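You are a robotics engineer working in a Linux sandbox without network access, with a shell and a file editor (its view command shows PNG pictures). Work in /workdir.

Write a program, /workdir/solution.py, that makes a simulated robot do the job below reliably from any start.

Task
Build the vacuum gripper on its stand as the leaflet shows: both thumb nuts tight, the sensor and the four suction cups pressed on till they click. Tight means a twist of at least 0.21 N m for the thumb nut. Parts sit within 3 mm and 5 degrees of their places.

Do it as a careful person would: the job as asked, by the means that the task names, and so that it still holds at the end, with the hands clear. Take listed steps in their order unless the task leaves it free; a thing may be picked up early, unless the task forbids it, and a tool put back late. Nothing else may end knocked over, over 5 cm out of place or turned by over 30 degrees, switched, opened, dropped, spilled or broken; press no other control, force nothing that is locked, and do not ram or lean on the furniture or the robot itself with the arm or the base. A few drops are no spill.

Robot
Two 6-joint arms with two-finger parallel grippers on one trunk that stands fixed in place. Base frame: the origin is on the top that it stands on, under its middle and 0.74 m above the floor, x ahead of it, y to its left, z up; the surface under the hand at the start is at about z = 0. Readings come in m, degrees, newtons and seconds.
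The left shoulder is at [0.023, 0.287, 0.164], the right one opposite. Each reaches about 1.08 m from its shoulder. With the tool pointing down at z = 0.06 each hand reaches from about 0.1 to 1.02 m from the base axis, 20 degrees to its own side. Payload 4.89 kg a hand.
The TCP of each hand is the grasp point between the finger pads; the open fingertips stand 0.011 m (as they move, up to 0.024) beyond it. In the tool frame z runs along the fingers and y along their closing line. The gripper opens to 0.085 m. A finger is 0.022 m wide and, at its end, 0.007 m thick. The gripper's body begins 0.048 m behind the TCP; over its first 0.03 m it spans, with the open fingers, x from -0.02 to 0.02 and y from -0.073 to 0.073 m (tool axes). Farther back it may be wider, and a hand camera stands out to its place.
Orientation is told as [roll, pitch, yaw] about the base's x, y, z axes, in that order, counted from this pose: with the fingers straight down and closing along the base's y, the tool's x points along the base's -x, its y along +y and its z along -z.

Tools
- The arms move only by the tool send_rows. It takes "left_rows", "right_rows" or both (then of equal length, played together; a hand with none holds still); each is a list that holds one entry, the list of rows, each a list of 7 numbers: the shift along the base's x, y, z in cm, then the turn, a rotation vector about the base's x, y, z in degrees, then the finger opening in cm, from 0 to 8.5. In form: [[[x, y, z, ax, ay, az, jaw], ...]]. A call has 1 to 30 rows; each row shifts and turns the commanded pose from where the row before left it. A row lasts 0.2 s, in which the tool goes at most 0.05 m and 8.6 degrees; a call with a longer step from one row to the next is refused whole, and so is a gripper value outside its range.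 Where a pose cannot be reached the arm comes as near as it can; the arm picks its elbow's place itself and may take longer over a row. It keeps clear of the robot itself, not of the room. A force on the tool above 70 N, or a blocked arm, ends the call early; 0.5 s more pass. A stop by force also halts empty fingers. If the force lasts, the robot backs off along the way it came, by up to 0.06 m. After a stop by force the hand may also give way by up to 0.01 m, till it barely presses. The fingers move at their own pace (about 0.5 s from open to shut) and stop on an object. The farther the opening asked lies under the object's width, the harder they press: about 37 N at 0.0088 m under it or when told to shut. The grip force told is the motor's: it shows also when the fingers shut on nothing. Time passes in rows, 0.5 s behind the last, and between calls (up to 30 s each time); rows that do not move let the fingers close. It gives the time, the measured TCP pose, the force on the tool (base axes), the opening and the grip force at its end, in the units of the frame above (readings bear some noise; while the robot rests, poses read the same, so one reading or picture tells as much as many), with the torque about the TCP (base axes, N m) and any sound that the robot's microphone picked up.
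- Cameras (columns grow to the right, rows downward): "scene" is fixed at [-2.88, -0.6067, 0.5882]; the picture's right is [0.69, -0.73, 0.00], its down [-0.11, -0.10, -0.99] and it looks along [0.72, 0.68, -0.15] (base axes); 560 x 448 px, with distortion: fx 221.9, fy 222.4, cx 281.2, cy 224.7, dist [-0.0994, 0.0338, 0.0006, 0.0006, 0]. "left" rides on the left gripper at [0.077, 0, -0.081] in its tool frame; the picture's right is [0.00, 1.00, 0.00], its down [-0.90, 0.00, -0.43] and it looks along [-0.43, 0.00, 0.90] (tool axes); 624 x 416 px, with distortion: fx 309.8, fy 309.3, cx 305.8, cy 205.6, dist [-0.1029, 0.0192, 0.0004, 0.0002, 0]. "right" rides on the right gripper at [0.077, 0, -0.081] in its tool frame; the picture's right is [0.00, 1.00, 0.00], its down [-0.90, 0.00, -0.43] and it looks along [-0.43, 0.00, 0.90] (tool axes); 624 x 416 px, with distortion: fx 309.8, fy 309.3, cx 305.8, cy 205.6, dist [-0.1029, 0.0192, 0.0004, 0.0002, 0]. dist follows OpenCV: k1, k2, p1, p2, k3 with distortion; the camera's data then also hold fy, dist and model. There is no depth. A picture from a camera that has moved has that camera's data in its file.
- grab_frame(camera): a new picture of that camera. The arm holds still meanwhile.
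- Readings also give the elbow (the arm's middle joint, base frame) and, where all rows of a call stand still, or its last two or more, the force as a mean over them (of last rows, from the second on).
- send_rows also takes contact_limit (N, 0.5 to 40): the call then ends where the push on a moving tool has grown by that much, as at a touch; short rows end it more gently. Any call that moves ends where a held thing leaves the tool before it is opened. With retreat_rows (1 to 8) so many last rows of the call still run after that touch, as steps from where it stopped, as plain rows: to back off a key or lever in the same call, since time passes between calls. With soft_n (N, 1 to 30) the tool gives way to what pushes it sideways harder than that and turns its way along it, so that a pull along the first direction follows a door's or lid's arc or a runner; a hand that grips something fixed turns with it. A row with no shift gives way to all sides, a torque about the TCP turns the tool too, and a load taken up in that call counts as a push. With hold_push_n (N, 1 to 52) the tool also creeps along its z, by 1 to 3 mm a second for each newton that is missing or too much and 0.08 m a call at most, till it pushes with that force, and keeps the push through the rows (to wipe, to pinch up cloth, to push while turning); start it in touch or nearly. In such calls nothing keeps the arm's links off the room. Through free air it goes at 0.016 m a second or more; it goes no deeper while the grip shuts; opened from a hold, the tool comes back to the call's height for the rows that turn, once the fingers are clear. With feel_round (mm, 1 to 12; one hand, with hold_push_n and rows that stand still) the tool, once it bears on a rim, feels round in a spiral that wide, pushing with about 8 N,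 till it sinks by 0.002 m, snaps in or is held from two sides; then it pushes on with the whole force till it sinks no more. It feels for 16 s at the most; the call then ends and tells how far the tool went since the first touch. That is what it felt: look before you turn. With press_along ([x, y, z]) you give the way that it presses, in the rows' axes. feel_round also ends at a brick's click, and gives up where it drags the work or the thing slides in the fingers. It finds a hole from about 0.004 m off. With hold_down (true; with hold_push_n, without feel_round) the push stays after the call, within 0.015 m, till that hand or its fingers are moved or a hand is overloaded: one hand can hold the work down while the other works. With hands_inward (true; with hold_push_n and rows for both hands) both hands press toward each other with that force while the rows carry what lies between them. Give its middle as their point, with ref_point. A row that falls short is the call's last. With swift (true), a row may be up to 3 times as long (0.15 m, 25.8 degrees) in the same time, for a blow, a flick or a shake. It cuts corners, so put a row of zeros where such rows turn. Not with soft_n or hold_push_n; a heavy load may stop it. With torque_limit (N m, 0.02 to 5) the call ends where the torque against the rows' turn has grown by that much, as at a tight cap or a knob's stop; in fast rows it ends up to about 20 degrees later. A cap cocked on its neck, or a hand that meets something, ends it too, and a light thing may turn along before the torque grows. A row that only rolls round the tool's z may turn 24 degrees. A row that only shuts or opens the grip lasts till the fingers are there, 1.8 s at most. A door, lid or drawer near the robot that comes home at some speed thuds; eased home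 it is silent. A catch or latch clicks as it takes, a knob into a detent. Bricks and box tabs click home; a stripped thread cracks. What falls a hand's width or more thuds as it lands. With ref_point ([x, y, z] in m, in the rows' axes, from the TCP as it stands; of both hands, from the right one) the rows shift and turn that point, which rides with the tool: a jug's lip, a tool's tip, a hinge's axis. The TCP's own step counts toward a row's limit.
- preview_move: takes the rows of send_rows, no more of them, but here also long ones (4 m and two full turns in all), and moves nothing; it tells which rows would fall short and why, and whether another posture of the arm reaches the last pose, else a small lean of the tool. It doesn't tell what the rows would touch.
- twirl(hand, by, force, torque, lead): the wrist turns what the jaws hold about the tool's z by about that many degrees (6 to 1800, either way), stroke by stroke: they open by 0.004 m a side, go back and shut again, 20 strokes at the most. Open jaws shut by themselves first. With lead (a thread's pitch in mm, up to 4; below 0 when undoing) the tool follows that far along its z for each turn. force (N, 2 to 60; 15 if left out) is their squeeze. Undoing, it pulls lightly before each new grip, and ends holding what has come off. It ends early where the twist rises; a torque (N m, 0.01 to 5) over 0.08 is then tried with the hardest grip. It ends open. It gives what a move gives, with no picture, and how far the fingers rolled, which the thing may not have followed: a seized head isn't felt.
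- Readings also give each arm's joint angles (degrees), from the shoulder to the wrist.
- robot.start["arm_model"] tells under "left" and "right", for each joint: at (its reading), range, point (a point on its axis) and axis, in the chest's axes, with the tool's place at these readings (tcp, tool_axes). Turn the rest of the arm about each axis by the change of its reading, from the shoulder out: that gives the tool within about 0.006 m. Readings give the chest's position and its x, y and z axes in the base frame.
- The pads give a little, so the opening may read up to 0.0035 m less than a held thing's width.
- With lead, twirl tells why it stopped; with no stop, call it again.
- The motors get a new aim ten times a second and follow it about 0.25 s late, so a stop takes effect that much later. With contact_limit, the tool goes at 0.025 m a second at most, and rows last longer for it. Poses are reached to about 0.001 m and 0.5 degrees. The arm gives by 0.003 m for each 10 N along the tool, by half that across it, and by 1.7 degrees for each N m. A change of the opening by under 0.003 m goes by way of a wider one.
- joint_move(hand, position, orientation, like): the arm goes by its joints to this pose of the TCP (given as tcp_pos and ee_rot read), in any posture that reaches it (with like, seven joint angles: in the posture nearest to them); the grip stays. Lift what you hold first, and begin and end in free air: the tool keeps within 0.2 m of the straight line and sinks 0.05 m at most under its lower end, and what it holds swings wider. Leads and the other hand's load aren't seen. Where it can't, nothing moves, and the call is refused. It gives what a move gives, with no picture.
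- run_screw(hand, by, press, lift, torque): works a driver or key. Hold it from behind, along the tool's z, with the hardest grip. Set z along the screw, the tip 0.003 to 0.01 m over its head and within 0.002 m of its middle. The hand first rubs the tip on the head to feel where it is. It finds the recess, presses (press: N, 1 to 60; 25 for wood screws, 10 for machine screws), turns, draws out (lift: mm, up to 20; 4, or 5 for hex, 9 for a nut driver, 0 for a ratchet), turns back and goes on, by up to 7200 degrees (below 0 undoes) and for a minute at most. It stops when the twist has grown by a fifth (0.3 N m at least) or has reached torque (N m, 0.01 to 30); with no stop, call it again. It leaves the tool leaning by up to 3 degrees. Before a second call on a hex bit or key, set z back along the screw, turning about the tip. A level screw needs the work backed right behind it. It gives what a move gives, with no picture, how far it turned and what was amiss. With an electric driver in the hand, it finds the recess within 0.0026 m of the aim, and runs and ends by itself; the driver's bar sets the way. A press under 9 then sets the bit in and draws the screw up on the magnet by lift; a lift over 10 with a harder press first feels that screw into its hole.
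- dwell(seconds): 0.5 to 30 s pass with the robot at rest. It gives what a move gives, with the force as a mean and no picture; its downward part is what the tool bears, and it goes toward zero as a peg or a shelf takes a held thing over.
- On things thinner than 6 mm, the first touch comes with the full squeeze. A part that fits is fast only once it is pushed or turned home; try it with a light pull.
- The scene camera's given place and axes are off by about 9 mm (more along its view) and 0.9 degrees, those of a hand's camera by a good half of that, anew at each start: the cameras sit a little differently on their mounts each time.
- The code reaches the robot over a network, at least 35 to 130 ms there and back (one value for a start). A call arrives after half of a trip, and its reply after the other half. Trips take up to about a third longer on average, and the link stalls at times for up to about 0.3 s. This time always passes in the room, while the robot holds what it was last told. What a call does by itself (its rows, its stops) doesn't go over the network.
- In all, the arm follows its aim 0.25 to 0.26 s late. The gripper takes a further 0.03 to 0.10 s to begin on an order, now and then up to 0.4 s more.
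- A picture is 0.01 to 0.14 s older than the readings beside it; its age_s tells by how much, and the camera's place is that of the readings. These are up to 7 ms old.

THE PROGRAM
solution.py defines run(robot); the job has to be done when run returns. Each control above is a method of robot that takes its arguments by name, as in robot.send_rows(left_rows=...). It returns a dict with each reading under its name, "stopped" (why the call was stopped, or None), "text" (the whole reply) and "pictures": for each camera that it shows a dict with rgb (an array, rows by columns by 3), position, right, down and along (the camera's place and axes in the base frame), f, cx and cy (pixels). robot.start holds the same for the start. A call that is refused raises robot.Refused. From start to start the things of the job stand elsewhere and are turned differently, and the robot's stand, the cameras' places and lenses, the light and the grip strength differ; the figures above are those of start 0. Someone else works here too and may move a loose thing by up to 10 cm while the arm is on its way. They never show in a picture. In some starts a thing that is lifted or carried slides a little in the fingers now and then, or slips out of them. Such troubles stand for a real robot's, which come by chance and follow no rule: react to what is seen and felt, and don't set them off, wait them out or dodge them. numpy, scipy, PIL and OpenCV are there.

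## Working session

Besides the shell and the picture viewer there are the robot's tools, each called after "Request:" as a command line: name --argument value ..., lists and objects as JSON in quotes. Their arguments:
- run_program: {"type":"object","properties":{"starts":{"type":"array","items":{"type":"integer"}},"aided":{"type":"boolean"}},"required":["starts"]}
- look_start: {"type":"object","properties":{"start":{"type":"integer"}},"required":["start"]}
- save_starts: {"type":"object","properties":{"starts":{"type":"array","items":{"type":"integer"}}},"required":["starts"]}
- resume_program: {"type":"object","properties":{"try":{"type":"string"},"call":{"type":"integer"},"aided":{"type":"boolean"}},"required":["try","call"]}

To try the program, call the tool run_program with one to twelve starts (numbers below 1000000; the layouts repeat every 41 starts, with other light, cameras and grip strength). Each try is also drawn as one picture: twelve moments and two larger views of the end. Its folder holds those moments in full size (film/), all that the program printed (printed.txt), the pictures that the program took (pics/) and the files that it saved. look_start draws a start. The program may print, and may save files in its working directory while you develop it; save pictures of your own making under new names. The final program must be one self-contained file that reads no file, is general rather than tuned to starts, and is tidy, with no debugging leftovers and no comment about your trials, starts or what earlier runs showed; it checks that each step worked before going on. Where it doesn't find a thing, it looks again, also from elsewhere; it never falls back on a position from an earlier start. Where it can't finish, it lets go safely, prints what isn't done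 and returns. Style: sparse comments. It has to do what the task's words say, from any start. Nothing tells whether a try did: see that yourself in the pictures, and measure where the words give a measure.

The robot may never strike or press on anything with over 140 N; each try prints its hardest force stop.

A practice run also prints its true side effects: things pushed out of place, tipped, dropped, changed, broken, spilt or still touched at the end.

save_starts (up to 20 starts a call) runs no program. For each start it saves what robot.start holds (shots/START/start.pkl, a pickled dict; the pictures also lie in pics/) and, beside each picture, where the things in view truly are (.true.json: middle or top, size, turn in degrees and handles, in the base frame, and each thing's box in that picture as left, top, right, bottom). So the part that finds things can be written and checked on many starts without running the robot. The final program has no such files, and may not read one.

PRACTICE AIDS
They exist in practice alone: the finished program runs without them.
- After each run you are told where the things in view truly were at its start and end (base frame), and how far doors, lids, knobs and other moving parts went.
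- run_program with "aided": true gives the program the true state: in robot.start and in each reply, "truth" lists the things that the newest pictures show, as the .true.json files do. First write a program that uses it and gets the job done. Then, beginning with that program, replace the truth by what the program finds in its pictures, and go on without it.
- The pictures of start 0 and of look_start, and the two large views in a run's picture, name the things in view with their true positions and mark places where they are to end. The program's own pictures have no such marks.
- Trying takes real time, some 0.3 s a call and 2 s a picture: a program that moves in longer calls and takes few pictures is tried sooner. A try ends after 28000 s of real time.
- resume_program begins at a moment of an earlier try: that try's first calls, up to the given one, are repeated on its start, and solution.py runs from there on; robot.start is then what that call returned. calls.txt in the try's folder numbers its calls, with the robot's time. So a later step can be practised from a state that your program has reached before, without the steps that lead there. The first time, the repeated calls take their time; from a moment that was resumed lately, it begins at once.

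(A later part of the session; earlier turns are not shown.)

```bash
cd /workdir && cat src/c_robot.py
```

```text
# ---------------------------------------------------------------- moving

OPEN, HOVER = 0.085, 0.12
PARKS = [np.radians([swing, -12, 97, 85, 90, 0]) for swing in (-55, -110, -160)]
ROOM = [block(flat(0, 0), 0, 0, 2, 2, 0, -1, 0), block(flat(0, 0), 1.77, 0, 1, 2, 0, -1, 2)]
Stance = namedtuple("Stance", "cost hand pose park")


class Thing:
    def __init__(self, kind, pose, score=0.0, loose=True):
        self.kind, self.pose, self.score, self.loose = kind, pose, score, loose


def gap(centres, radii, other_centres, other_radii):
    distances = np.linalg.norm(centres[:, :, None] - other_centres[..., None, :, :], axis=-1)
    return (distances - radii[:, None] - other_radii).min((1, 2))


class Cell:
    """The robot, what it knows of the table, and moves that keep clear of it."""

    def __init__(self, robot):
        self.robot, self.state = robot, robot.start
        self.arms = {hand: Arm(hand, robot.start) for hand in HANDS}
        self.mounts = {hand: np.zeros(6) for hand in HANDS}
        self.jaws = dict.fromkeys(HANDS, OPEN)
        self.loads = dict.fromkeys(HANDS)  # held things, their poses in the tool's axes
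        self.things = []
        self.furniture = [block(flat(0, 0), 0.85, 0, 0.5, 2, 0, 0, 0.27)]  # until the table has been seen
        self.sounds = []
        self.misses = []  # stances that did not work out
        self.random = np.random.default_rng(0)

    def call(self, control, **arguments):
        try:
            self.state = getattr(self.robot, control)(**arguments)
        except self.robot.Refused as refusal:
            raise Trouble(f"{control} was refused: {refusal}")
        self.sounds.append(str(self.state.get("heard") or ""))
        return self.state["stopped"]

    def tool(self, hand):
        R = Rotation.from_euler("xyz", self.state[hand + "_ee_rot"], degrees=True).as_matrix()
        return Pose(self.state[hand + "_tcp_pos"], R @ tool_rotation(0))

    def joints(self, hand):
        return np.radians(np.delete(self.state[hand + "_joint angles"], 2))

    def width(self, hand):
        return float(np.clip(self.state[hand + "_gripper_width"], 0, OPEN))

    def push(self, hand):
        return self.state[hand + "_wrist_force"][2]

    @staticmethod
    def other(hand):
        return HANDS[1 - HANDS.index(hand)]

    @staticmethod
    def tool_balls(opening, load=None):
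        if load is None:
            return gripper_balls(opening)
        balls = balls_of(load.kind)
        return np.vstack([gripper_balls(opening), np.c_[load.pose(balls[:, :3]), balls[:, 3]]])

    def blocks(self, without=None, extra=()):
        things = [t for t in self.things + list(extra) if t is not without]
        return ROOM + self.furniture + [b for t in things for b in blocks_of(t.kind, t.pose)]

    def body(self, hand, joints=None):
        """The spheres of an arm that stands still."""
        joints = self.joints(hand) if joints is None else joints
        centres, radii = self.arms[hand].balls(joints, self.tool_balls(self.width(hand), self.loads[hand]))
        return centres[0], radii

    def clearances(self, hand, joints, tool_balls, blocks, parked=None):
        """For rows of joint angles: the gap to the room, and the gap to the robot beyond what it must keep."""
        centres, radii = self.arms[hand].balls(joints, tool_balls)
        own = gap(centres[:, Arm.OUTER], radii[Arm.OUTER], centres[:, Arm.INNER], radii[Arm.INNER])
        centres, radii = centres[:, 3:], radii[3:]
        other = gap(centres, radii, *self.body(self.other(hand), parked))
        mast = gap(centres, radii, MAST[:, :3], MAST[:, 3])
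        return (block_distance(centres, blocks) - radii).min(1), np.min([own - 0.04, other - 0.048, mast - 0.008], 0)

    def follow(self, hand, poses, jaw=None, rest=0, **options):
        """Leads the tool through poses that lie a row apart; gives the reason of a stop."""
        if jaw is not None:
            self.jaws[hand] = jaw
        steps = [a.step_to(b) for a, b in zip([self.tool(hand)] + poses, poses)] + [np.zeros(6)] * rest
        rows = [[*map(float, np.r_[100 * s[:3], np.degrees(s[3:])]), 100 * self.jaws[hand]] for s in steps]
        for i in range(0, len(rows), 30):
            stopped = self.call("send_rows", **{hand + "_rows": [rows[i:i + 30]]}, **options)
            load = self.loads[hand]
            if load and self.width(hand) < 0.5 * SHAPES[load.kind].width:
                self.loads[hand] = None
                raise Trouble(f"the {load.kind} slipped out of the fingers")
            if stopped:
                return stopped
        return None

    def line(self, hand, goal, stride=0.025, **options):
        start = self.tool(hand)
        step = start.step_to(goal)
        count = int(max(np.linalg.norm(step[:3]) / stride, np.linalg.norm(step[3:]) / 0.1)) + 1
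        return self.follow(hand, [start.stepped(step * (i + 1) / count) for i in range(count)], **options)

    def shift(self, hand, height, stride=0.025, **options):
        return self.line(hand, self.tool(hand).raised(height), stride, **options)

    def set_jaws(self, hand, opening):
        self.follow(hand, [], jaw=opening, rest=1)

    def expect(self, hand, goal, stopped):
        miss = self.tool(hand).step_to(goal)
        if stopped or np.linalg.norm(miss[:3]) > 0.008 or np.linalg.norm(miss[3:]) > 0.06:
            raise Trouble(f"the {hand} hand did not arrive ({stopped or 'out of reach'})")

    def reach(self, hand, goal, stride=0.025, **options):
        self.expect(hand, goal, self.line(hand, goal, stride, **options))

    def settle(self, hand, goal, tolerance=0.0004):
        for _ in range(6):
            self.reach(hand, goal, rest=2)
            miss = self.tool(hand).step_to(goal)
            if np.hypot(*miss[:2]) < tolerance and np.linalg.norm(miss[3:]) < 15 * tolerance:
                return

    def sweep(self, hand, a, b):
        """Joint angles from a to b, a row apart."""
        _, tcp, axes = self.arms[hand].links(np.linspace(a, b, 9))
        travel = np.linalg.norm(np.diff(tcp, axis=0), axis=1).max() / 0.035
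        twist = Rotation.from_matrix(axes[1:] @ axes[:-1].transpose(0, 2, 1)).magnitude().max() / 0.125
        return np.linspace(a, b, int(max(8 * travel, 8 * twist, abs(b - a).max() / 0.14)) + 2)[1:]

    def route(self, hand, goal, opening):
        """A free way through joint space, from a roadmap whose edges are checked as they are needed."""
        arm, start = self.arms[hand], self.joints(hand)
        balls, blocks = self.tool_balls(opening, self.loads[hand]), self.blocks()
        ends = np.array(self.clearances(hand, np.array([start, goal]), balls, blocks))
        needed = np.minimum(ends.min(1) - 0.002, (0.02, 0.015))[:, None]

        def free(joints):
            return (np.array(self.clearances(hand, joints, balls, blocks)) > needed).all(0)

        vias = [arm.solve(arm.pose(q).raised(h)) for q in (start, goal) for h in (0.06, 0.14, 0.24)]
        for _ in range(60):
            swing, _, _, _, _, roll = start + self.random.uniform(-0.2, 1.2, 6) * (goal - start)
            shoulder, forearm = self.random.uniform((-0.4, 1.4), (0.5, 2.0))
            vias.append([swing + self.random.normal(0, 0.15), shoulder, forearm - shoulder, forearm, np.pi / 2, roll])
        vias = np.clip([q for q in vias if q is not None], *arm.limits.T)
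        nodes = np.vstack([start, goal, vias[free(vias)]])
        costs = np.linalg.norm((nodes[:, None] - nodes) * [2, 2, 2, 1, 1, 0.5], axis=-1) + 0.1
        checked = set()
        for _ in range(600):
            lengths, before = shortest_path(costs, indices=0, return_predecessors=True)
            if np.isinf(lengths[1]):
                break
            edges, node = [], 1
            while node:
                edges.insert(0, (before[node], node))
                node = before[node]
            for a, b in edges:
                if (a, b) not in checked:
                    if not free(np.vstack([self.sweep(hand, nodes[a], nodes[b]), (nodes[a] + nodes[b]) / 2])).all():
                        costs[a, b] = costs[b, a] = 0
                        break
                    checked.add((a, b))
            else:
                return np.vstack([self.sweep(hand, nodes[a], nodes[b]) for a, b in edges])
        raise Trouble(f"no free way for the {hand} arm")

    def travel(self, hand, goal, jaw=None):
        arm = self.arms[hand]
        joints = arm.solve(goal)
        if joints is None:
            raise Trouble(f"the {hand} hand cannot reach there")
        path = self.route(hand, joints, max(self.width(hand), jaw or 0))
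        _, tcp, axes = arm.links(path)
        error = arm.pose(self.joints(hand)).step_to(self.tool(hand))
        poses = [Pose(p, R).stepped(error * f) for p, R, f in zip(tcp, axes, np.linspace(1, 0, len(path) + 1)[1:])]
        self.expect(hand, goal, self.follow(hand, poses, jaw=jaw, rest=1))

    def parks(self, hand):
        """The free resting places of an arm, its present one first."""
        room = self.clearances(hand, np.array(PARKS), gripper_balls(OPEN), self.blocks())[0]
        return sorted((park for park, space in zip(PARKS, room) if space > 0.02),
                      key=lambda park: abs(park - self.joints(hand)).max() > 0.05)

    def park(self, hand, joints):
        if abs(self.joints(hand) - joints).max() > 0.05:
            self.travel(hand, self.arms[hand].pose(joints))

    def go(self, stance, height=0.0, jaw=None):
        """Parks the idle arm and brings the other one over the stance."""
        idle = self.other(stance.hand)
        try:
            self.park(idle, stance.park)
        except Trouble:
            self.park(stance.hand, self.parks(stance.hand)[0])
            self.park(idle, stance.park)
        self.travel(stance.hand, stance.pose.backed(height), jaw)

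    def stances(self, hands, poses, opening, blocks, heights=(0.0,), load=None, margin=0.002):
        """The given poses of the tool that can be taken and backed out of, the best first."""
        found = []
        bare, laden = self.tool_balls(opening), self.tool_balls(opening, load)
        parks = {hand: self.parks(self.other(hand)) for hand in hands}
        for hand, pose in product(hands, poses):
            joints = [self.arms[hand].solve(pose.backed(h)) for h in heights]
            if any(q is None for q in joints):
                continue
            joints = np.array(joints)
            for rank, park in enumerate(parks[hand]):
                room, robot = (c.min() for c in self.clearances(hand, joints, bare, blocks[1:], park))
                if load:
                    high = self.clearances(hand, joints[np.array(heights) > 0.05], laden, blocks, park)
                    room, robot = min(room, high[0].min()), min(robot, high[1].min())
                if room < margin:
                    break
                if robot > 0:
                    cost = (0.6 * rank - 100 * min(room, 0.02) - 50 * min(robot, 0.03) + 0.25 * abs(joints[0, 5])
                            + 2 * abs(apart(pose.p, self.arms[hand].base) - 0.45) + 3 * (1 + pose.R[2, 2]))
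                    cost += 2 * sum(h == hand and (abs(p.step_to(pose)) < [0.03] * 3 + [0.5] * 3).all()
                                    for h, p in self.misses)
                    found.append(Stance(cost, hand, pose, park))
                    break
        return sorted(found, key=lambda stance: stance.cost)

    def look(self, hand, at_load=False):
        picture = self.robot.grab_frame(camera=hand)["pictures"][hand]
        own, other = self.body(hand), self.body(self.other(hand))
        if at_load:
            own = [part[:len(Arm.RADII) + len(gripper_balls(0))] for part in own]
        return View(picture, self.mounts[hand],
                    (np.vstack([own[0], other[0], MAST[:, :3]]), np.r_[own[1], other[1], MAST[:, 3]]))
```

```bash
cd /workdir && sed -n 1,420p src/d_job.py
```

```text
# ---------------------------------------------------------------- the job

LOOKOUTS = [("left", 0.42, 0.42), ("left", 0.28, 0.14), ("left", 0.46, 0.1),
            ("right", 0.46, -0.16), ("right", 0.26, -0.16), ("right", 0.42, -0.5)]
MORE_LOOKOUTS = [("right", 0.25, -0.68), ("right", 0.17, -0.12), ("right", 0.5, -0.35), ("right", 0.3, 0.05),
                 ("left", 0.17, 0.12), ("left", 0.3, -0.15), ("left", 0.25, 0.68), ("left", 0.5, 0.25)]
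CALIBRATION_SHOTS = [(-85, 10, 0.24, 0), (0, 20, 0.27, 0.5), (0, 0, 0.2, 0), (0, 20, 0.27, -0.5),
                     (85, 10, 0.24, 0), (45, 25, 0.34, 0)]
YAWS = np.radians(np.arange(-180, 180, 15))
LEANS = np.radians([0, 20, -20, 32, -32, 44])
LIFTS = (0.0, 0.03, 0.06, HOVER)
NUT_TORQUE, NUT_LEAD = 0.3, 1.25
PRESS, TRIES = 18, 6


def grip_of(kind, lean=0.0):
    """The tool's pose on a part, in the part's axes."""
    shape = SHAPES[kind]
    R = tool_rotation(0, lean)
    height = max(shape.grip_z, 0.024 * np.cos(lean) + 0.011 * np.sin(lean) + 0.0035)
    return Pose([-0.016 * R[0, 2], 0, height], R)


def grips_on(kind, pose, grip):
    """All poses of the tool that hold a part at this pose in the same way."""
    return [pose @ flat(0, 0, yaw) @ grip for yaw in ((0, np.pi) if kind == "frame" else YAWS)]


class Job(Cell):
    def __init__(self, robot):
        super().__init__(robot)
        self.bare = np.zeros(GRID.shape[:2], bool)
        self.stand = self.frame = self.reference = None
        self.cameras = {hand: self.tool(hand).inverse() @ camera_of(robot.start["pictures"][hand]) for hand in HANDS}

    # ---- looking

    def loose(self, kind):
        return [t for t in self.things if t.kind == kind and t.loose]

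    def sightings(self, view):
        """The small things in a picture, without look-alikes on the leaflet, the stand or the frame."""
        eye = view.camera().p
        cover = self.furniture + [b for t in self.things if t.kind == "frame" or not t.loose
                                  for b in blocks_of(t.kind, t.pose)]
        for seen in find_small(view):
            foot = seen.pose.p + 0.012 * UP
            if block_distance(foot + np.linspace(0, 0.6, 40)[:, None] * (eye - foot), cover).min() > 0.002:
                yield seen

    def note(self, view):
        """Brings the list of loose things up to date."""
        self.bare |= view.from_above(["table"], 0.0)[0] > 0.5
        height = view.camera().p[2]
        for thing in [t for t in self.things if t.loose and height < 0.35]:
            if view.sample(["table"], circle(*thing.pose.p[:2], 0.012, 0.008, 12)[0])[0].mean() > 0.9:
                self.things.remove(thing)
        for seen in self.sightings(view):
            known = [t for t in self.loose(seen.kind) if apart(t.pose.p, seen.pose.p) < 0.035]
            if not known and seen.kind in SHAPES:
                self.things.append(Thing(seen.kind, seen.pose, seen.score - height))
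            elif known and seen.score - height > known[0].score:
                known[0].pose, known[0].score = seen.pose, seen.score - height

    def look_from(self, hand, x, y, z=0.42):
        poses = [Pose([x, y, z], tool_rotation(yaw, 0.4)) for yaw in np.radians([0, 30, -30, 60, -60, 90, -90])]
        for pose in poses:
            for stance in self.stances([hand], [pose], OPEN, self.blocks(), margin=0.03):
                self.go(stance, jaw=OPEN)
                return [self.look(hand)]
        return []

    def survey(self):
        for hand in HANDS:
            self.shift(hand, max(0.42 - self.tool(hand).p[2], 0), jaw=OPEN)
        views = []
        for spots in (LOOKOUTS, MORE_LOOKOUTS):
            views += [view for spot in spots for view in self.look_from(*spot)]
            stand, leaflet = find_stand(views), find_leaflet(views)
            if stand.score > 0.7 and leaflet.score > 0.65:
                break
        if stand.score <= 0.7:
            raise Trouble("the stand is not in sight")
        self.furniture = find_bins(views) + (blocks_of("leaflet", leaflet.pose) if leaflet.score > 0.5 else [])
        self.stand = Thing("stand", stand.pose, loose=False)
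        self.things = [self.stand]
        nearest = min(views, key=lambda view: apart(view.camera().p, stand.pose.p))
        self.stand.pose = locate(nearest, "stand", stand.pose, 0.018, np.radians(np.arange(0, 180, 5)))[0]
        for hand in HANDS[::-1]:
            self.attempt(self.calibrate_camera, hand)
        for view in views:
            self.furniture += [b for s in self.sightings(view) if s.kind == "rest" for b in blocks_of("rest", s.pose)]
        self.take_stock(views)

    def take_stock(self, views):
        if self.frame is None:
            frame = find_frame(views)
            if frame.score > 0.5:
                self.things = [t for t in self.things if t.kind != "frame"] + [Thing("frame", frame.pose)]
        for view in views:
            self.note(view)

    def search(self, kind):
        """Looks from further places until a loose part of this kind is known."""
        for spot in LOOKOUTS[::-1] + MORE_LOOKOUTS:
            if self.loose(kind):
                return
            self.take_stock(self.look_from(*spot))
        if not self.loose(kind):
            raise Trouble(f"no loose {kind} is in sight")

    def views_of(self, hand, point, shots):
        """Pictures of a point, for each (turn from the easiest yaw, lean, distance, place across the picture)."""
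        arm, views = self.arms[hand], []
        easy = np.arctan2(*(point - arm.base)[1::-1]) - 0.3 * arm.mirror[1]
        for yaw, lean, distance, across in shots:
            for extra in (0, 0.4, -0.4, 0.8, -0.8):
                R = tool_rotation(easy + np.radians(yaw) + extra, np.radians(lean))
                aim = self.cameras[hand](distance * np.array([across, -0.12, 1]))
                stances = self.stances([hand], [Pose(point - R @ aim, R)], OPEN, self.blocks(), margin=0.015)
                if stances:
                    self.go(stances[0], jaw=OPEN)
                    self.follow(hand, [], rest=1)
                    views.append(self.look(hand))
                    break
        return views

    def calibrate_camera(self, hand):
        views = self.views_of(hand, self.stand.pose.p + DISC_TOP * UP, CALIBRATION_SHOTS)
        self.mounts[hand][:] = 0
        fits = [(view, *locate(view, "stand", self.stand.pose, 0.022, np.radians([-4, 0, 4]))) for view in views]
        fits = [fit for fit in fits if fit[2] > 0.3]
        if len(fits) < 3:
            raise Trouble("too few clear views of the stand")
        pose, support = calibrate([fit[0] for fit in fits], [fit[1] for fit in fits], "stand")
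        LOG("calibrated", hand, len(fits), pose.p, np.degrees(pose.yaw), support, self.mounts[hand])
        if support < 0.6:
            raise Trouble("the views of the stand disagree")
        if self.stand.score:
            pose = pose.stepped(pose.step_to(self.stand.pose) / 2)
        self.stand.pose, self.stand.score = pose, support

    # ---- picking up and putting down

    def grasps(self, thing, hands, blocks, leans=(0.0,)):
        stances = []
        for lean in leans:
            grip = grip_of(thing.kind, lean)
            stances += self.stances(hands, grips_on(thing.kind, thing.pose, grip), SHAPES[thing.kind].opening,
                                    blocks, LIFTS, Thing(thing.kind, grip.inverse()))
        return sorted(stances, key=lambda stance: stance.cost)

    def placings(self, hands, load, seat, blocks=None):
        """The stances in which a hand with this load sets it on a seat."""
        return self.stances(hands, grips_on(load.kind, seat, load.pose.inverse()), SHAPES[load.kind].opening,
                            blocks or self.blocks(), LIFTS, load)

    def measure(self, hand, thing, spread):
        """Looks at a loose part from above; gives how far it lies from where it was thought to be."""
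        view = self.look(hand)
        before = thing.pose
        self.note(view)
        if thing not in self.things:
            raise Trouble(f"the {thing.kind} is no longer where it was")
        turns = np.radians([-6, -3, 0, 3, 6]) if thing.kind == "frame" and spread > 0.01 else (0.0,)
        pose, support = locate(view, thing.kind, thing.pose, spread, turns)
        LOG("measure", thing.kind, before.p, pose.p, round(support, 2))
        if support < 0.5:
            self.things.remove(thing)
            self.take_stock([view])
            raise Trouble(f"the {thing.kind} does not look as it should")
        thing.pose, thing.score = pose, 2.0
        return apart(before.p, pose.p)

    def hover(self, thing, hands, leans):
        """Brings a hand over a part; gives that hand and its grip in the part's axes."""
        shape = SHAPES[thing.kind]
        for _ in range(3):
            stances = self.grasps(thing, hands, self.blocks(thing), leans)
            if not stances:
                raise Trouble(f"the {thing.kind} cannot be reached")
            stance = stances[0]
            grip = thing.pose.inverse() @ stance.pose
            self.misses.append((stance.hand, stance.pose))
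            self.go(stance, HOVER, OPEN if thing.kind == "frame" else shape.opening)
            self.measure(stance.hand, thing, 0.014)
            stances = self.stances([stance.hand], [thing.pose @ grip], shape.opening, self.blocks(thing), LIFTS)
            if stances and stances[0].park is stance.park:
                return stance.hand, grip
        raise Trouble(f"no room for the fingers round the {thing.kind}")

    def pick(self, thing, hands, leans=(0.0,)):
        shape = SHAPES[thing.kind]
        hand, grip = self.hover(thing, hands, leans)
        self.reach(hand, (thing.pose @ grip).backed(0.055), jaw=shape.opening, rest=2)
        if self.measure(hand, thing, 0.005) > 0.004:
            raise Trouble(f"the {thing.kind} has moved")
        goal = thing.pose @ grip
        self.reach(hand, goal.backed(0.04))
        self.reach(hand, goal, 0.005, rest=1, contact_limit=6)
        self.set_jaws(hand, 0)
        if abs(self.width(hand) - shape.width) > 0.004:
            self.set_jaws(hand, shape.opening)
            raise Trouble(f"the fingers did not close on the {thing.kind}")
        held = self.tool(hand).inverse() @ thing.pose
        held.p[1] = 0
        self.things.remove(thing)
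        self.bare |= block_distance(np.dstack([GRID, 0 * self.bare]), blocks_of(thing.kind, thing.pose)) < 0.02
        self.loads[hand] = Thing(thing.kind, held)
        self.misses.clear()
        LOG("picked", thing.kind, hand, self.width(hand), held.p)
        self.reference = self.inspect(hand, held)[1:]
        self.reach(hand, goal.backed(HOVER), 0.02)
        return hand

    def inspect(self, hand, guess):
        """The held part in a picture: the view and the part's pose, both in the tool's axes, and the fit's support."""
        view = self.look(hand, at_load=True)
        view.given = self.cameras[hand]
        return (view, *refine([view], self.loads[hand].kind, guess, IN_HAND, (8, 4, 2, 1.5)))

    def check_grip(self, hand):
        """Updates the held part's pose if it slid since the last look; tells whether it still sits well."""
        load = self.loads[hand]
        before, known = self.reference
        view, pose, support = self.inspect(hand, before)
        points = view.edge_lines(load.kind, before)[0]
        pixels = view.project(before(points))
        moved = np.linalg.norm(view.project(pose(points)) - pixels, axis=1)[view.shows(pixels)].mean()
        LOG("grip", load.kind, round(moved, 2), (before.step_to(pose) * [1e3, 1e3, 1e3, 57, 57, 57]).round(1), round(known, 2), round(support, 2))
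        if support < 0.6 * known:
            return False
        if moved > 2:
            load.pose, self.reference = pose @ before.inverse() @ load.pose, (pose, support)
        across, _, along = load.pose.p - SHAPES[load.kind].grip_z * UP
        return load.kind == "frame" or abs(across) < 0.003 and abs(along) < 0.004 and abs(load.pose.R[0, 2]) < 0.06

    def let_go(self, hand, loose):
        load = self.loads[hand]
        pose = self.tool(hand) @ load.pose
        self.loads[hand] = None
        self.set_jaws(hand, SHAPES[load.kind].opening)
        thing = Thing(load.kind, flat(*pose.p[:2], pose.yaw, 0 if loose else pose.p[2]), loose=loose)
        self.things.append(thing)
        return thing

    def withdraw(self, hand):
        start = self.tool(hand)
        self.follow(hand, [start.backed(d) for d in (0.005, 0.012, 0.022, 0.035, 0.05, 0.07, 0.095, HOVER)])

    def shadow(self):
        """The part of the table that the mounted frame covers."""
        return Thing("frame", flat(*self.stand.pose.p[:2], self.stand.pose.yaw))

    def free_seats(self, kind, near):
        """Poses on the bare table with room for the fingers, the nearest first."""
        large = kind == "frame"
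        balls = balls_of(kind)
        spots = GRID[::8, ::8].reshape(-1, 2)
        spots = spots[(spots[:, 0] > 0.17) & (spots[:, 0] < 0.6) & (abs(spots[:, 1]) < 0.62)]
        seats = [flat(*spot, yaw) for spot in spots for yaw in (np.arange(0, np.pi, np.pi / 6) if large else [0])
                 if min(apart(spot, arm.base) for arm in self.arms.values()) > 0.29]
        points = np.array([seat(balls[:, :3]) for seat in seats])
        room = block_distance(points, self.blocks(extra=[] if large else [self.shadow()])[1:]) - balls[:, 3]
        bare = mean_over(self.bare.astype(np.float32), kernel(lambda x, y: np.hypot(x, y) < 0.04, 0.04))
        bare = map_coordinates(bare, np.moveaxis((points[..., :2] - GRID[0, 0]) / CELL, -1, 0), order=0)
        free = (room.min(1) > (0.02 if large else 0.043)) & (bare.min(1) > 0.95)
        return sorted(compress(seats, free), key=lambda seat: apart(seat.p, near))

    def put_down(self, hand, takers=HANDS):
        """Sets the held part on a free spot of the table from which one of the takers can have it."""
        load = self.loads[hand]
        mounted = [Thing("frame", self.stand.pose.raised(DISC_TOP))] * (load.kind != "frame")
        for seat in self.free_seats(load.kind, self.tool(hand).p)[:150]:
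            stances = self.placings([hand], load, seat)
            if stances and self.grasps(Thing(load.kind, seat), takers, self.blocks(extra=mounted)):
                self.go(stances[0], HOVER)
                self.note(self.look(hand))
                if any(apart(other.p, seat.p) < CELL for other in self.free_seats(load.kind, seat.p)):
                    break
        else:
            raise Trouble(f"no free spot for the {load.kind}")
        self.reach(hand, stances[0].pose.raised(0.04))
        self.shift(hand, -0.046, 0.002, contact_limit=4)
        self.let_go(hand, loose=True)
        self.withdraw(hand)

    def move_aside(self, thing, takers):
        self.put_down(self.pick(thing, HANDS, LEANS), takers)

    def make_room(self):
        """Moves the parts away that the mounted frame would cover."""
        shadow = blocks_of("frame", self.shadow().pose)
        for thing in [t for t in self.things if t.loose and t.kind != "frame"]:
            if block_distance(thing.pose.p + 0.01 * UP, shadow) < SHAPES[thing.kind].radius + 0.022:
                self.move_aside(thing, HANDS)
                return self.make_room()

    def fetch(self, kind, seat):
        """Gets a part into a hand that can set it on the seat."""
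        for hand in HANDS:
            if self.loads[hand]:
                return hand
        self.search(kind)
        takers = [hand for hand in HANDS if self.placings([hand], Thing(kind, grip_of(kind).inverse()), seat)]
        if not takers:
            raise Trouble(f"the place of the {kind} is out of reach")
        for _ in range(2):
            choices = [(stances[0].cost, i) for i, thing in enumerate(self.loose(kind))
                       for stances in [self.grasps(thing, takers, self.blocks(thing))] if stances]
            if choices:
                return self.pick(self.loose(kind)[min(choices)[1]], takers)
            hand = self.pick(self.loose(kind)[self.random.integers(len(self.loose(kind)))], HANDS, LEANS)
            if kind == "frame" and self.placings([hand], self.loads[hand], seat):
                return hand
            self.put_down(hand, takers)
        raise Trouble(f"the {kind} cannot be reached")

    # ---- fitting

    def bring(self, kind, seat, entry):
        """Holds a part just over the place where it enters; gives the hand and its pose with the part seated."""
        hand = self.fetch(kind, seat)
        for _ in range(3):
            load = self.loads[hand]
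            held = load.pose
            stances = self.placings([hand], load, seat)
            if not stances:
                break
            goal = stances[0].pose
            self.go(stances[0], 0.08)
            self.reach(hand, goal.raised(entry + 0.015), rest=1)
            if not self.check_grip(hand):
                break
            if load.pose is held:
                goal = goal.shifted(OFFSET(load.kind))
                self.settle(hand, goal.raised(entry + 0.003))
                return hand, goal
        self.shift(hand, max(0.17 - self.tool(hand).p[2], 0))
        self.put_down(hand)
        raise Trouble(f"the {kind} had to be gripped anew")

    def over(self, hand, goal):
        LOG("  over", (goal.step_to(self.tool(hand)) * [1e3, 1e3, 1e3, 57, 57, 57]).round(1), self.state[hand + "_wrist_force"], self.state["stopped"], self.sounds[-1:])
        return self.tool(hand).p[2] - goal.p[2]

    def lower(self, hand, goal, force):
        """Goes down until the push has grown by the force; gives how high over the goal it ends."""
        self.shift(hand, goal.p[2] - 0.004 - self.tool(hand).p[2], 0.001, contact_limit=force)
        return self.over(hand, goal)

    def feel(self, hand, goal, force):
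        """Feels round for the hole and pushes the part into it."""
        self.follow(hand, [], rest=3, hold_push_n=force, feel_round=4, press_along=[0, 0, -1])
        return self.over(hand, goal)

    def holds(self, hand):
        """Whether the held part resists a light pull."""
        self.follow(hand, [], rest=2)
        start = self.push(hand)
        stopped = self.shift(hand, 0.006, 0.0004, contact_limit=max(start, 0) + 2.5)
        LOG("  pull", start, self.push(hand), stopped)
        return bool(stopped)

    def mount_frame(self):
        self.make_room()
        seat = self.stand.pose.raised(DISC_TOP)
        hand, goal = self.bring("frame", seat, STUD_TOP - DISC_TOP)
        for twist in (0, 0.025, -0.025):
            if twist:
                self.shift(hand, goal.p[2] + 0.028 - self.tool(hand).p[2], 0.004)
                self.settle(hand, goal.stepped(np.array([0, 0, 0.027, 0, 0, twist])))
            if self.lower(hand, goal, 8) < 0.002 or self.feel(hand, goal, 15) < 0.002:
                break
        else:
            raise Trouble("the frame did not go over the studs")
        self.frame = self.let_go(hand, loose=False)
        self.frame.pose = seat
        self.withdraw(hand)

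    def screw_nut(self, x):
        seat = (self.stand.pose @ flat(x, 0)).raised(DISC_TOP + BAR_TOP)
        hand, goal = self.bring("nut", seat, STUD_TOP - DISC_TOP - BAR_TOP)
        self.lower(hand, goal, 4)
        if not 0.004 < self.feel(hand, goal, 10) < 0.011:
            raise Trouble("the nut did not meet the stud")
        self.loads[hand] = None
        self.jaws[hand] = SHAPES["nut"].opening
        for _ in range(3):
            stopped = self.call("twirl", hand=hand, by=1440, force=15, torque=NUT_TORQUE, lead=NUT_LEAD)
            LOG("twirl", stopped, self.state["fingers rolled"])
            if stopped or self.over(hand, goal) < -0.003:
                break
        if "torque" not in (stopped or "") or self.over(hand, goal) > 0.0025:
            raise Trouble(f"the nut did not come tight on the frame ({stopped})")
        self.things.append(Thing("nut", seat, loose=False))
        self.withdraw(hand)

    def measure_frame(self):
        hand = min(HANDS, key=lambda h: apart(self.tool(h).p, self.frame.pose.p))
        views = self.views_of(hand, self.frame.pose.p + BAR_TOP * UP, [(-50, 15, 0.26, 0), (50, 15, 0.26, 0)])
        if not views:
            raise Trouble("no free view of the frame")
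        pose, support = refine(views, "frame", self.frame.pose, FLAT, (4, 2, 1.5))
        LOG("frame", self.frame.pose.step_to(pose), support)
        if support < 0.45:
            raise Trouble("the frame does not lie on the stand as it should")
        self.frame.pose, self.frame.score = pose, support

    def press_on(self, kind, seat, entry):
        hand, goal = self.bring(kind, seat, entry)
        self.sounds.clear()
        self.lower(hand, goal, 4)
        if self.feel(hand, goal, PRESS) > 0.002:
            raise Trouble(f"the {kind} did not go home")
        if "snap" not in " ".join(self.sounds):
            if not self.holds(hand):
                raise Trouble(f"the {kind} did not click")
            self.lower(hand, goal, 10)
        self.let_go(hand, loose=False).pose = seat
```

```bash
cd /workdir && sed -n 420,500p src/d_job.py; cat dev/dbg.py dev/res.py dev/mk.sh dev/lib.py dev/t8.py dev/x_drop.py dev/lg.sh; ls runs
```

```text
        self.let_go(hand, loose=False).pose = seat
        self.withdraw(hand)

    def press_sensor(self):
        if not self.frame.score:
            self.measure_frame()
        self.press_on("sensor", self.frame.pose.raised(BAR_TOP), SOCKET_TOP - BAR_TOP)

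    def press_cup(self, number):
        """The barb nearest to an arm's base comes last, since its cup may stand in the shoulder's way."""
        seats = sorted((self.frame.pose @ flat(x, y, z=CUP_SEAT) for x, y in BARBS),
                       key=lambda seat: -min(apart(seat.p, arm.base) for arm in self.arms.values()))
        self.press_on("cup", seats[number], BARB_TOP - CUP_SEAT)

    def check_result(self):
        hand = min(HANDS, key=lambda h: apart(self.tool(h).p, self.frame.pose.p))
        views = self.views_of(hand, self.frame.pose.p + BARB_TOP * UP, [(0, 15, 0.3, 0)])
        for thing in [t for t in self.things if not t.loose and t.kind in SHAPES]:
            for view in views:
                pose, support = locate(view, thing.kind, thing.pose, 0.005)
                LOG("final", thing.kind, (1e3 * (pose.p - thing.pose.p)).round(1), round(support, 2))

    # ---- the whole

    def recover(self):
        """Lifts the hands from whatever they were at."""
        for hand in HANDS:
            with suppress(Trouble):
                self.follow(hand, [], rest=2)
            with suppress(Trouble):
                if not self.loads[hand]:
                    self.set_jaws(hand, min(max(self.width(hand) + 0.012, self.jaws[hand]), OPEN))
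                if self.tool(hand).p[2] < 0.16 and self.shift(hand, 0.17 - self.tool(hand).p[2], 0.005, contact_limit=25):
                    self.let_go(hand, loose=False)
                    self.withdraw(hand)

    def attempt(self, step, *arguments):
        for tries_left in range(TRIES)[::-1]:
            try:
                return step(*arguments)
            except Trouble as trouble:
                LOG("TROUBLE", trouble)
                self.recover()
                if not tries_left:
                    raise
                print(f"Trying again: {trouble}.")

    def steps(self):
        return ([("finding the stand and the parts", self.survey), ("the frame", self.mount_frame)]
                + [(f"thumb nut {i}", self.screw_nut, x) for i, x in enumerate((-STUD_X, STUD_X), 1)]
                + [("the sensor", self.press_sensor)]
                + [(f"suction cup {i + 1}", self.press_cup, i) for i in range(len(BARBS))]
                + [("the last look", self.check_result)])

    def stand_back(self):
        for hand in HANDS:
            with suppress(Trouble):
                if self.loads[hand]:
                    self.attempt(self.put_down, hand)
        self.recover()


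def run(robot):
    job = Job(robot)
    steps = job.steps()
    steps = RESUME(job, steps)
    try:
        while steps:
            CHECKPOINT(job, steps)
            job.attempt(*steps[0][1:])
            steps.pop(0)
        print("The vacuum gripper is built.")
    except Trouble as trouble:
        print(f"Stopped: {trouble}. Not done: {', '.join(step[0] for step in steps)}.")
    job.stand_back()


import pickle
np.set_printoptions(precision=4, suppress=True, linewidth=200)
_log = open('log.txt', 'w')
_n = [0, 0]
def LOG(*a): print(f'[{_n[0]}]', *a, file=_log, flush=True)
def OFFSET(kind): return np.zeros(3)
_call, _look = Cell.call, Cell.look
def call(self, control, **k):
    _n[0] += 1
    try:
        return _call(self, control, **k)
    finally:
        if self.state.get('heard') or (self.state['stopped'] and 'contact_limit' not in k and control != 'twirl'):
            LOG('  !', self.state.get('heard'), self.state['stopped'])
def look(self, hand, *a, **k):
    grab = self.robot.grab_frame
    got = {}
    class R:
        Refused = self.robot.Refused
        def grab_frame(_, **kk):
            got.update(grab(**kk)); return got
    real, self.robot = self.robot, R()
    try: v = _look(self, hand, *a, **k)
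    finally: self.robot = real
    _n[0] += 1
    pic = {k: x for k, x in got['pictures'][hand].items() if k != 'rgb'}
    pickle.dump(dict(pic=pic, hand=hand, mount=self.mounts[hand].copy(), truth=got.get('truth'),
                     state={k: x for k, x in self.state.items() if k not in ('pictures', 'truth')},
                     load=self.loads[hand] and (self.loads[hand].kind, self.loads[hand].pose.p, self.loads[hand].pose.R)),
                open(f'v{_n[0]:03d}.pkl', 'wb'))
    return v
Cell.call, Cell.look = call, look
_expect = Cell.expect
def expect(self, hand, goal, stopped):
    try: _expect(self, hand, goal, stopped)
    except Trouble:
        LOG('  miss', (self.tool(hand).step_to(goal) * [1e3, 1e3, 1e3, 57, 57, 57]).round(1), goal.p, self.state[hand + '_joint angles'], self.state[self.other(hand) + '_joint angles'], self.state[hand + '_wrist_force'],
            [l for l in self.state['text'].split('\n') if not l.startswith(('left_', 'right_', 'chest', 'time'))]); raise
Cell.expect = expect

import io, base64
def _dump(job, left):
    d = {k: v for k, v in job.__dict__.items() if k not in ('robot', 'state', 'arms', 'random')}
    d['bare'] = np.packbits(job.bare)
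    def enc(o):
        if isinstance(o, Pose): return ('Pose', o.p, o.R)
        if isinstance(o, Thing): return ('Thing', id(o), {k: enc(v) for k, v in o.__dict__.items()})
        if isinstance(o, dict): return {k: enc(v) for k, v in o.items()}
        if isinstance(o, list): return [enc(v) for v in o]
        if isinstance(o, tuple): return ('tuple', [enc(v) for v in o])
        return o
    pickle.dump((enc(d), left), open(f'cp{_n[0]:03d}.pkl', 'wb'))
_left = [0]
def CHECKPOINT(job, steps):
    _left[0] = len(steps)
    LOG('STEP', steps[0][0], job.state['time_s'], [(t.kind[0], *(100 * t.pose.p[:2]).round().astype(int).tolist()) for t in job.things if t.loose])
    _dump(job, len(steps))
_recover = Job.recover
def recover(self):
    _dump(self, _left[0]); _recover(self)
Job.recover = recover
def RESUME(job, steps): return steps
import sys,base64,zlib
# res.py cpfile -> dev/_res.py
b=base64.b64encode(zlib.compress(open(sys.argv[1],'rb').read())).decode()
open('/workdir/dev/_res.py','w').write(open('/workdir/dev/am.py').read()+f"""
import zlib
_CP='{b}'
def restore(job):
    d,left=pickle.loads(zlib.decompress(base64.b64decode(_CP))); seen={{}}
    def dec(o):
        if isinstance(o,tuple):
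            if o[0]=='Pose': return Pose(o[1],o[2])
            if o[0]=='tuple': return tuple(dec(v) for v in o[1])
            if o[1] not in seen:
                t=Thing(None,None); t.__dict__.update(dec(o[2])); seen[o[1]]=t
            return seen[o[1]]
        if isinstance(o,dict): return {{k:dec(v) for k,v in o.items()}}
        if isinstance(o,list): return [dec(v) for v in o]
        return o
    d=dec(d); d['bare']=np.unpackbits(d['bare'])[:job.bare.size].reshape(job.bare.shape).astype(bool)
    job.__dict__.update(d); return left
def RESUME(job,steps): return steps[-restore(job):]
_init=Job.__init__
def init(self,robot):
    robot.start['arm_model']=ARM_MODEL
    self.robot=robot; pics=robot.start.get('pictures')
    robot.start['pictures']={{h:dict(position=[0,0,0],right=[1,0,0],down=[0,1,0],along=[0,0,1]) for h in HANDS}}
    _init(self,robot)
Job.__init__=init
""")
cd /workdir; cat src/*.py dev/dbg.py "$@" > solution.py; python3 -m py_compile solution.py && wc -l solution.py
import pickle,glob,json,time
exec(open('/workdir/src/a_geom.py').read()+open('/workdir/src/b_vision.py').read())
np.set_printoptions(precision=4,suppress=True,linewidth=200)
S0=pickle.load(open('/workdir/shots/0/start.pkl','rb'))
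ARMS={h:Arm(h,S0) for h in HANDS}
def jq(st,h): return np.radians(np.delete(st[h+'_joint angles'],2))
def rballs(st):
    b=[ARMS[h].balls(jq(st,h),gripper_balls(max(st[h+'_gripper_width'],0))) for h in HANDS]
    return np.vstack([x[0][0] for x in b]+[MAST[:,:3]]),np.concatenate([x[1] for x in b]+[MAST[:,3]])
def loadv(run,mounts=None):
    mounts=mounts or {h:np.zeros(6) for h in HANDS}; out=[]
    for f in sorted(glob.glob(f'/workdir/runs/{run}/shot*.pkl')):
        d=pickle.load(open(f,'rb')); h=d['hand']; v=View(d['pictures'][h],mounts[h],rballs(d['state'])); v.hand=h; v.truth=d.get('truth'); v.state=d['state']; out.append(v)
    return out
def paint(v):
    im=v.rgb.astype(np.uint8).copy(); c=v.colours
    o=np.zeros_like(im)
    for n,col in(('table',(60,90,120)),('grey',(150,150,150)),('paper',(255,255,255)),('green',(0,255,0)),('orange',(255,160,0)),('red',(255,0,0)),('blue',(0,0,255))): o[c[n]>0.5]=col
    o[c['clear']<0.5]=im[c['clear']<0.5]//2+np.array([60,0,60],np.uint8)
    return o[...,::-1].copy()
def draw(v,kind,pose,half=40,sc=5):
    X,px,_=v.edge_lines(kind,pose); c=px.mean(0)
    M=np.array([[sc,0,-sc*(c[0]-half)],[0,sc,-sc*(c[1]-half)]]); im=cv2.warpAffine(v.rgb[...,::-1].astype(np.uint8),M,(int(2*half*sc),)*2,flags=cv2.INTER_CUBIC)
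    for q in px: cv2.circle(im,tuple(np.round(M@[*q,1]).astype(int).tolist()),1,(255,0,255),-1)
    return im[::-1,::-1].copy()
def sheet(ims,cols,f='/workdir/pics/m.png'):
    ims=list(ims); ims+=[np.zeros_like(ims[0])]*(-len(ims)%cols)
    cv2.imwrite(f,np.vstack([np.hstack(ims[i:i+cols]) for i in range(0,len(ims),cols)]))
def loadr(run,ns=None):
    out=[]
    pics=sorted((p for p in glob.glob(f'/workdir/runs/{run}/pics/*.png') if '/000_' not in p),key=lambda p:int(p.split('/')[-1].split('_')[0])); fs=sorted(glob.glob(f'/workdir/runs/{run}/v*.pkl'))
    for f,png in zip(fs,pics[-len(fs):]):
        n=int(f[-7:-4])
        if ns is not None and n not in ns: continue
        d=pickle.load(open(f,'rb')); h=d['hand']
        pic=dict(d['pic'],rgb=cv2.imread(png)[...,::-1])
        v=View(pic,d['mount'],rballs(d['state'])); v.hand=h; v.truth=d['truth']; v.state=d['state']; v.n=n; v.load=d['load'] and (d['load'][0],Pose(*d['load'][1:]))
        v.tool=Pose(v.state[h+'_tcp_pos'],Rotation.from_euler('xyz',v.state[h+'_ee_rot'],degrees=True).as_matrix()@tool_rotation(0)); out.append(v)
    return out
exec(open('/workdir/dev/lib.py').read())
import re,sys
def cases():
  for s in (5,6,7,9):
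    run=f'022_start{s}'; fs=sorted(int(f[-7:-4]) for f in glob.glob(f'runs/{run}/v*.pkl'))
    d,_=pickle.load(open(sorted(glob.glob(f'runs/{run}/cp*.pkl'))[-1],'rb')); stand=Pose(*d['stand'][2]['pose'][1:])
    for l in open(f'runs/{run}/log.txt'):
        m=re.match(r'\[(\d+)\] dropped (\w+) \[(.*)\]',l)
        if not m or m.group(2)=='frame': continue
        k=m.group(2); at=np.array(m.group(3).split(),float); vs=loadr(run,[n for n in fs if n>int(m.group(1))][:3])
        T={(t['name'],tuple(np.round(t['centre'],2))):t for v in vs for t in v.truth}.values()
        t=min([t for t in T if k in t['name'] and 'rest' not in t['name']],key=lambda t:np.linalg.norm(t['centre']-at))
        others=[(o['name'].split()[-1],flat(*o['centre'][:2])) for o in T if o is not t and o['name'].split()[-1] in PROFILES and apart(o['centre'],t['centre'])>0.015]
        known=d['furniture']+blocks_of('stand',stand)+[b for o in others for b in blocks_of(*o)]
        alike=[b for b in d['furniture'] if b[7]>0.02]+[b for o in others if o[0]==k for b in blocks_of(*o)]
        vs=[v for v in vs if (abs(v.project(np.array(t['centre']))/v.middle-1)<0.95).all()]
        yield s,k,t,vs,known,alike
if __name__=='__main__':
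  ims=[]
  for s,k,t,vs,known,alike in cases():
    if len(vs)<2 or (len(sys.argv)>1 and k not in sys.argv[1:]): continue
    t0=time.time(); ev=[v.evidence(k,known,alike) for v in vs]
    P=find_tumbled(vs,ev,k,np.r_[t['centre'][:2],0.015]+[0.01,-0.008,0]); a=P.R[:,2]
    print(s,k,len(vs),'true tilt',t['tilt'],'yaw',t['yaw'],'| tilt',round(np.degrees(P.tilt)),'head',round(np.degrees(np.arctan2(a[1],a[0]))),'err',((middle_of(k,P)-t['centre'])*1e3).round(1),'low',round(1e3*lowest(k,P),1),'score',round(silhouette_score(vs,ev,k,P),2),round(time.time()-t0,1),'s')
    if k!='cup' or t['tilt']:
      for v,e in zip(vs[-2:],ev[-2:]):
        c=v.project(np.array(t['centre'])); sc=2; half=45; M=np.array([[sc,0,-sc*(c[0]-half)],[0,sc,-sc*(c[1]-half)]])
        for im in(v.rgb[...,::-1].astype(np.uint8),np.dstack([(127+127*e).astype(np.uint8)]*3)):
            im=cv2.warpAffine(im,M,(180,180)); m=cv2.warpAffine(v.cover([P(p) for p in pieces_of(k)]),M,(180,180))
            cv2.drawContours(im,cv2.findContours(m,0,1)[0],-1,(255,0,255),1); ims.append(im)
  sheet(ims,8)

def run(robot):
    j=Job(robot); j.attempt(j.survey); r=np.random.default_rng(int(1e4*j.tool('left').p[0]+1e4*j.stand.pose.p[1]+5000))
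    j.things=[t for t in j.things if not t.loose or abs(t.pose.p[1])<0.65]
    side=set()
    for t in sorted([t for t in j.things if t.loose],key=lambda t:(t.kind=='frame',-t.pose.p[0])):
        try:
            if t not in j.things:
                t=min(j.loose(t.kind),key=lambda o:apart(o.pose.p,t.pose.p))
            if t.kind not in side and t.kind!='frame':
                h='right' if t.pose.p[1]<0.05 else 'left'
                if j.views_of(h,t.pose.p+0.015*UP,[(0,70,0.17,0)]): side.add(t.kind); LOG('side',t.kind,t.pose.p)
            h=j.pick(t,HANDS)
            a=j.tool(h); d=j.stand.pose.p-a.p; d[2]=0; d*=min(0.1,np.linalg.norm(d))/np.linalg.norm(d)*r.uniform(0.2,1)
            if t.kind=='frame': d*=0.3
            j.loads[h]=None
            rows=[[*map(float,100*d/4),0,0,0,0 if i<1 else 100*SHAPES[t.kind].opening] for i in range(4)]
            j.jaws[h]=SHAPES[t.kind].opening
            j.call('send_rows',**{h+'_rows':[rows]}); j.follow(h,[],rest=8)
            at=(a.p+d*0.6)*[1,1,0]; LOG('dropped',t.kind,at)
            j.views_of(h,at+0.015*UP,[(0,15,0.28,0),(60,25,0.2,0),(-60,25,0.2,0)])
        except Trouble as e:
            LOG('T',e); j.recover()
    CHECKPOINT(j,j.steps()[1:])
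sed -E 's/stopped in row ([0-9]+).*as far along as the tool got/ROW\1/; s/  +/ /g; s/\[ /[/g' "$@" | cut -c1-${W:-200}
002_start1
003_start0
004_start0
005_start0
006_start0
007_start0
008_start0
009_start0
010_start1
010_start10
010_start11
010_start12
010_start2
010_start3
010_start4
010_start5
010_start6
010_start7
010_start8
010_start9
011_start0
012_start0
013_start0
014_start0
015_start0
016_start0
017_start0
018_start0
019_start0
020_start0
020_start1
020_start2
020_start3
021_start0
021_start1
021_start2
021_start3
022_start5
022_start6
022_start7
022_start9
```

```bash
cd /workdir && cat dev/plan.py; cat dev/mock.py | head -80; ls runs/021_start0 | head -30; ls runs/021_start0/pics | wc -l
```

```text
exec(open('/workdir/dev/mock.py').read())
import sys
def LOG(*a): pass
def OFFSET(k): return np.zeros(3)
def truth(s):
    T={}
    for f in glob.glob(f'/workdir/shots/{s}/pics/*.true.json'):
        for t in json.load(open(f))['things']: T[(t['name'],tuple(t['centre']))]=t
    for f in glob.glob(f'/workdir/runs/010_start{s}/shot*.pkl')+glob.glob(f'/workdir/runs/02[01]_start{s}/v0[0-4]*.pkl'):
        for t in pickle.load(open(f,'rb'))['truth'] or []: T[(t['name'],tuple(t['centre']))]=t
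    return list(T.values())
class MJ(Job):
    def setup(s,T):
        s.furniture=[]; s.bare[:]=(GRID[...,0]>0)&(GRID[...,0]<0.7)&(abs(GRID[...,1])<0.7); s.picks=0; s.tr=[]
        for t in T:
            n,c,y=t['name'],t['centre'],np.radians(t['yaw'])
            if n=='sensor rest':
                s.stand=Thing('stand',flat(c[0]-0.105,c[1]+0.26,np.pi/2),loose=False); s.things.append(s.stand); s.furniture+=blocks_of('rest',flat(*c[:2]))
            elif n=='leaflet': s.furniture+=blocks_of('leaflet',flat(*c[:2],y+np.pi/2)@flat(-0.097,0))
            elif n=='parts bin': s.furniture.append(block(flat(*c[:2],y),0,0,0.056,0.085,0.015,0,0.085))
            else: s.things.append(Thing(n.split()[-1],flat(*c[:2],y)))
        for h in HANDS: s.shift(h,max(0.42-s.tool(h).p[2],0),jaw=OPEN)
    def look(s,h,**k): return None
    def note(s,v): pass
    def measure(s,hand,thing,spread): s.robot.hold[hand]=SHAPES[thing.kind].width; return 0
    def inspect(s,h,g): s.picks+=1; return None,g,1
    def check_grip(s,h): return True
    def lower(s,h,goal,f): s.line(h,goal); return 0
    def feel(s,h,goal,f): s.sounds.append('snap'); return 0.005 if f==10 else 0
    def check_result(s):
        hand = min(HANDS, key=lambda h: apart(s.tool(h).p, s.frame.pose.p)); assert s.views_of(hand, s.frame.pose.p + BARB_TOP * UP, [(0, 15, 0.3, 0)])
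    def measure_frame(s): s.frame.score=1
    def call(s,c,**k):
        if c=='twirl': s.state['fingers rolled']=0; s.set_jaws(k['hand'],0.044); return 'torque'
        return Job.call(s,c,**k)
    def recover(s): s.tr+=[str(sys.exc_info()[1])]*bool(sys.exc_info()[1]); Job.recover(s)
def trial(name,T):
    t0=time.time(); j=MJ(Mock()); j.setup(T); res='ok'
    try:
        for h in HANDS[::-1]:
            n=len(j.views_of(h,j.stand.pose.p+DISC_TOP*UP,CALIBRATION_SHOTS))
            if n<6: j.tr.append(f'{h} {n} views')
        for st in j.steps()[1:]: j.attempt(*st[1:])
        j.stand_back()
    except Trouble as e: res=f'FAIL {st[0]} '+str([(t.kind,t.pose.p[:2].round(3).tolist()) for t in j.things if t.loose])
    print(name,res,'picks',j.picks,'rows',j.robot.rows,'cpu',round(time.time()-t0),sorted(set(j.tr)),flush=True); return j
def rand(seed):
    r=np.random.default_rng(seed)
    while True:
        T=truth(r.integers(1,13)); rest=[t for t in T if t['name']=='sensor rest'][0]['centre']; old=np.array([rest[0]-0.105,rest[1]+0.26])
        new=np.array([r.choice([0.145,0.195,0.245,0.295]),r.choice(np.arange(-0.2,0.21,0.05))])
        if min(apart(new+[-0.07,s*0.12],[0.06,s*0.42]) for s in(-1,1))<0.17: continue
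        j=MJ(Mock()); out=[]
        for t in T:
            t=dict(t); c=np.array(t['centre'][:2])+new-old
            if t['name'] in('suction cup','thumb nut','carton sensor','gripper frame'): c+=r.normal(0,0.025,2); t['yaw']=r.uniform(0,360)
            t['centre']=c.tolist(); out.append(t)
        j.setup(out); ok=True
        for t in j.things:
            if t.loose:
                b=balls_of(t.kind); P=t.pose(b[:,:3])
                if (block_distance(P,j.blocks(t)[1:])-b[:,3]).min()<0.025 or min(apart(p,q)-rr for p in P for q,rr in(([0,0],0.1),([0.06,0.42],0.15),([0.06,-0.42],0.15)))<0 or P[:,0].min()<0.02 or abs(P[:,1]).max()>0.72: ok=False
        if ok: print('  stand',new,end=' '); return out
if __name__=='__main__':
    for s in sys.argv[1:]: trial(s,truth(s) if int(s)<100 else rand(int(s)))
import pickle,glob,json,time
exec(''.join(open(f).read() for f in sorted(glob.glob('/workdir/src/*.py'))))
np.set_printoptions(precision=3,suppress=True,linewidth=200)
class Mock:
    class Refused(Exception): pass
    def __init__(s,n=0):
        s.start=pickle.load(open(f'/workdir/shots/{n}/start.pkl','rb')); s.st={k:v for k,v in s.start.items() if k!='pictures'}; s.st['stopped']=None
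        s.arms={h:Arm(h,s.start) for h in HANDS}; s.rows=0; s.calls=0; s.hold={h:0 for h in HANDS}
    def send_rows(s,**k):
        s.st=dict(s.st); s.calls+=1
        for h in HANDS:
            if h+'_rows' not in k: continue
            P=Pose(s.st[h+'_tcp_pos'],Rotation.from_euler('xyz',s.st[h+'_ee_rot'],degrees=True).as_matrix()@tool_rotation(0))
            for r in k[h+'_rows'][0]:
                assert np.linalg.norm(r[:3])<=5 and np.linalg.norm(r[3:6])<=8.6,r
                P=P.stepped(np.r_[np.array(r[:3])/100,np.radians(r[3:6])]); s.rows+=1
            lim=s.arms[h].limits; s.arms[h].limits=lim+np.radians([-4,4]); q=s.arms[h].solve(P); s.arms[h].limits=lim; assert q is not None
            s.st[h+'_tcp_pos']=P.p.tolist(); s.st[h+'_ee_rot']=Rotation.from_matrix(P.R@tool_rotation(0)).as_euler('xyz',degrees=True).tolist()
            s.st[h+'_joint angles']=np.insert(np.degrees(q),2,0).tolist(); s.st[h+'_gripper_width']=max(r[6]/100,s.hold[h])
        return s.st
calls.txt
cp000.pkl
cp056.pkl
cp104.pkl
cp124.pkl
cp163.pkl
cp193.pkl
cp219.pkl
cp225.pkl
cp232.pkl
cp239.pkl
cp246.pkl
cp251.pkl
film
film.png
log.txt
pics
printed.txt
solution.py
v005.pkl
v007.pkl
v009.pkl
v012.pkl
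v014.pkl
v016.pkl
v019.pkl
v022.pkl
v025.pkl
v029.pkl
v032.pkl
124
```

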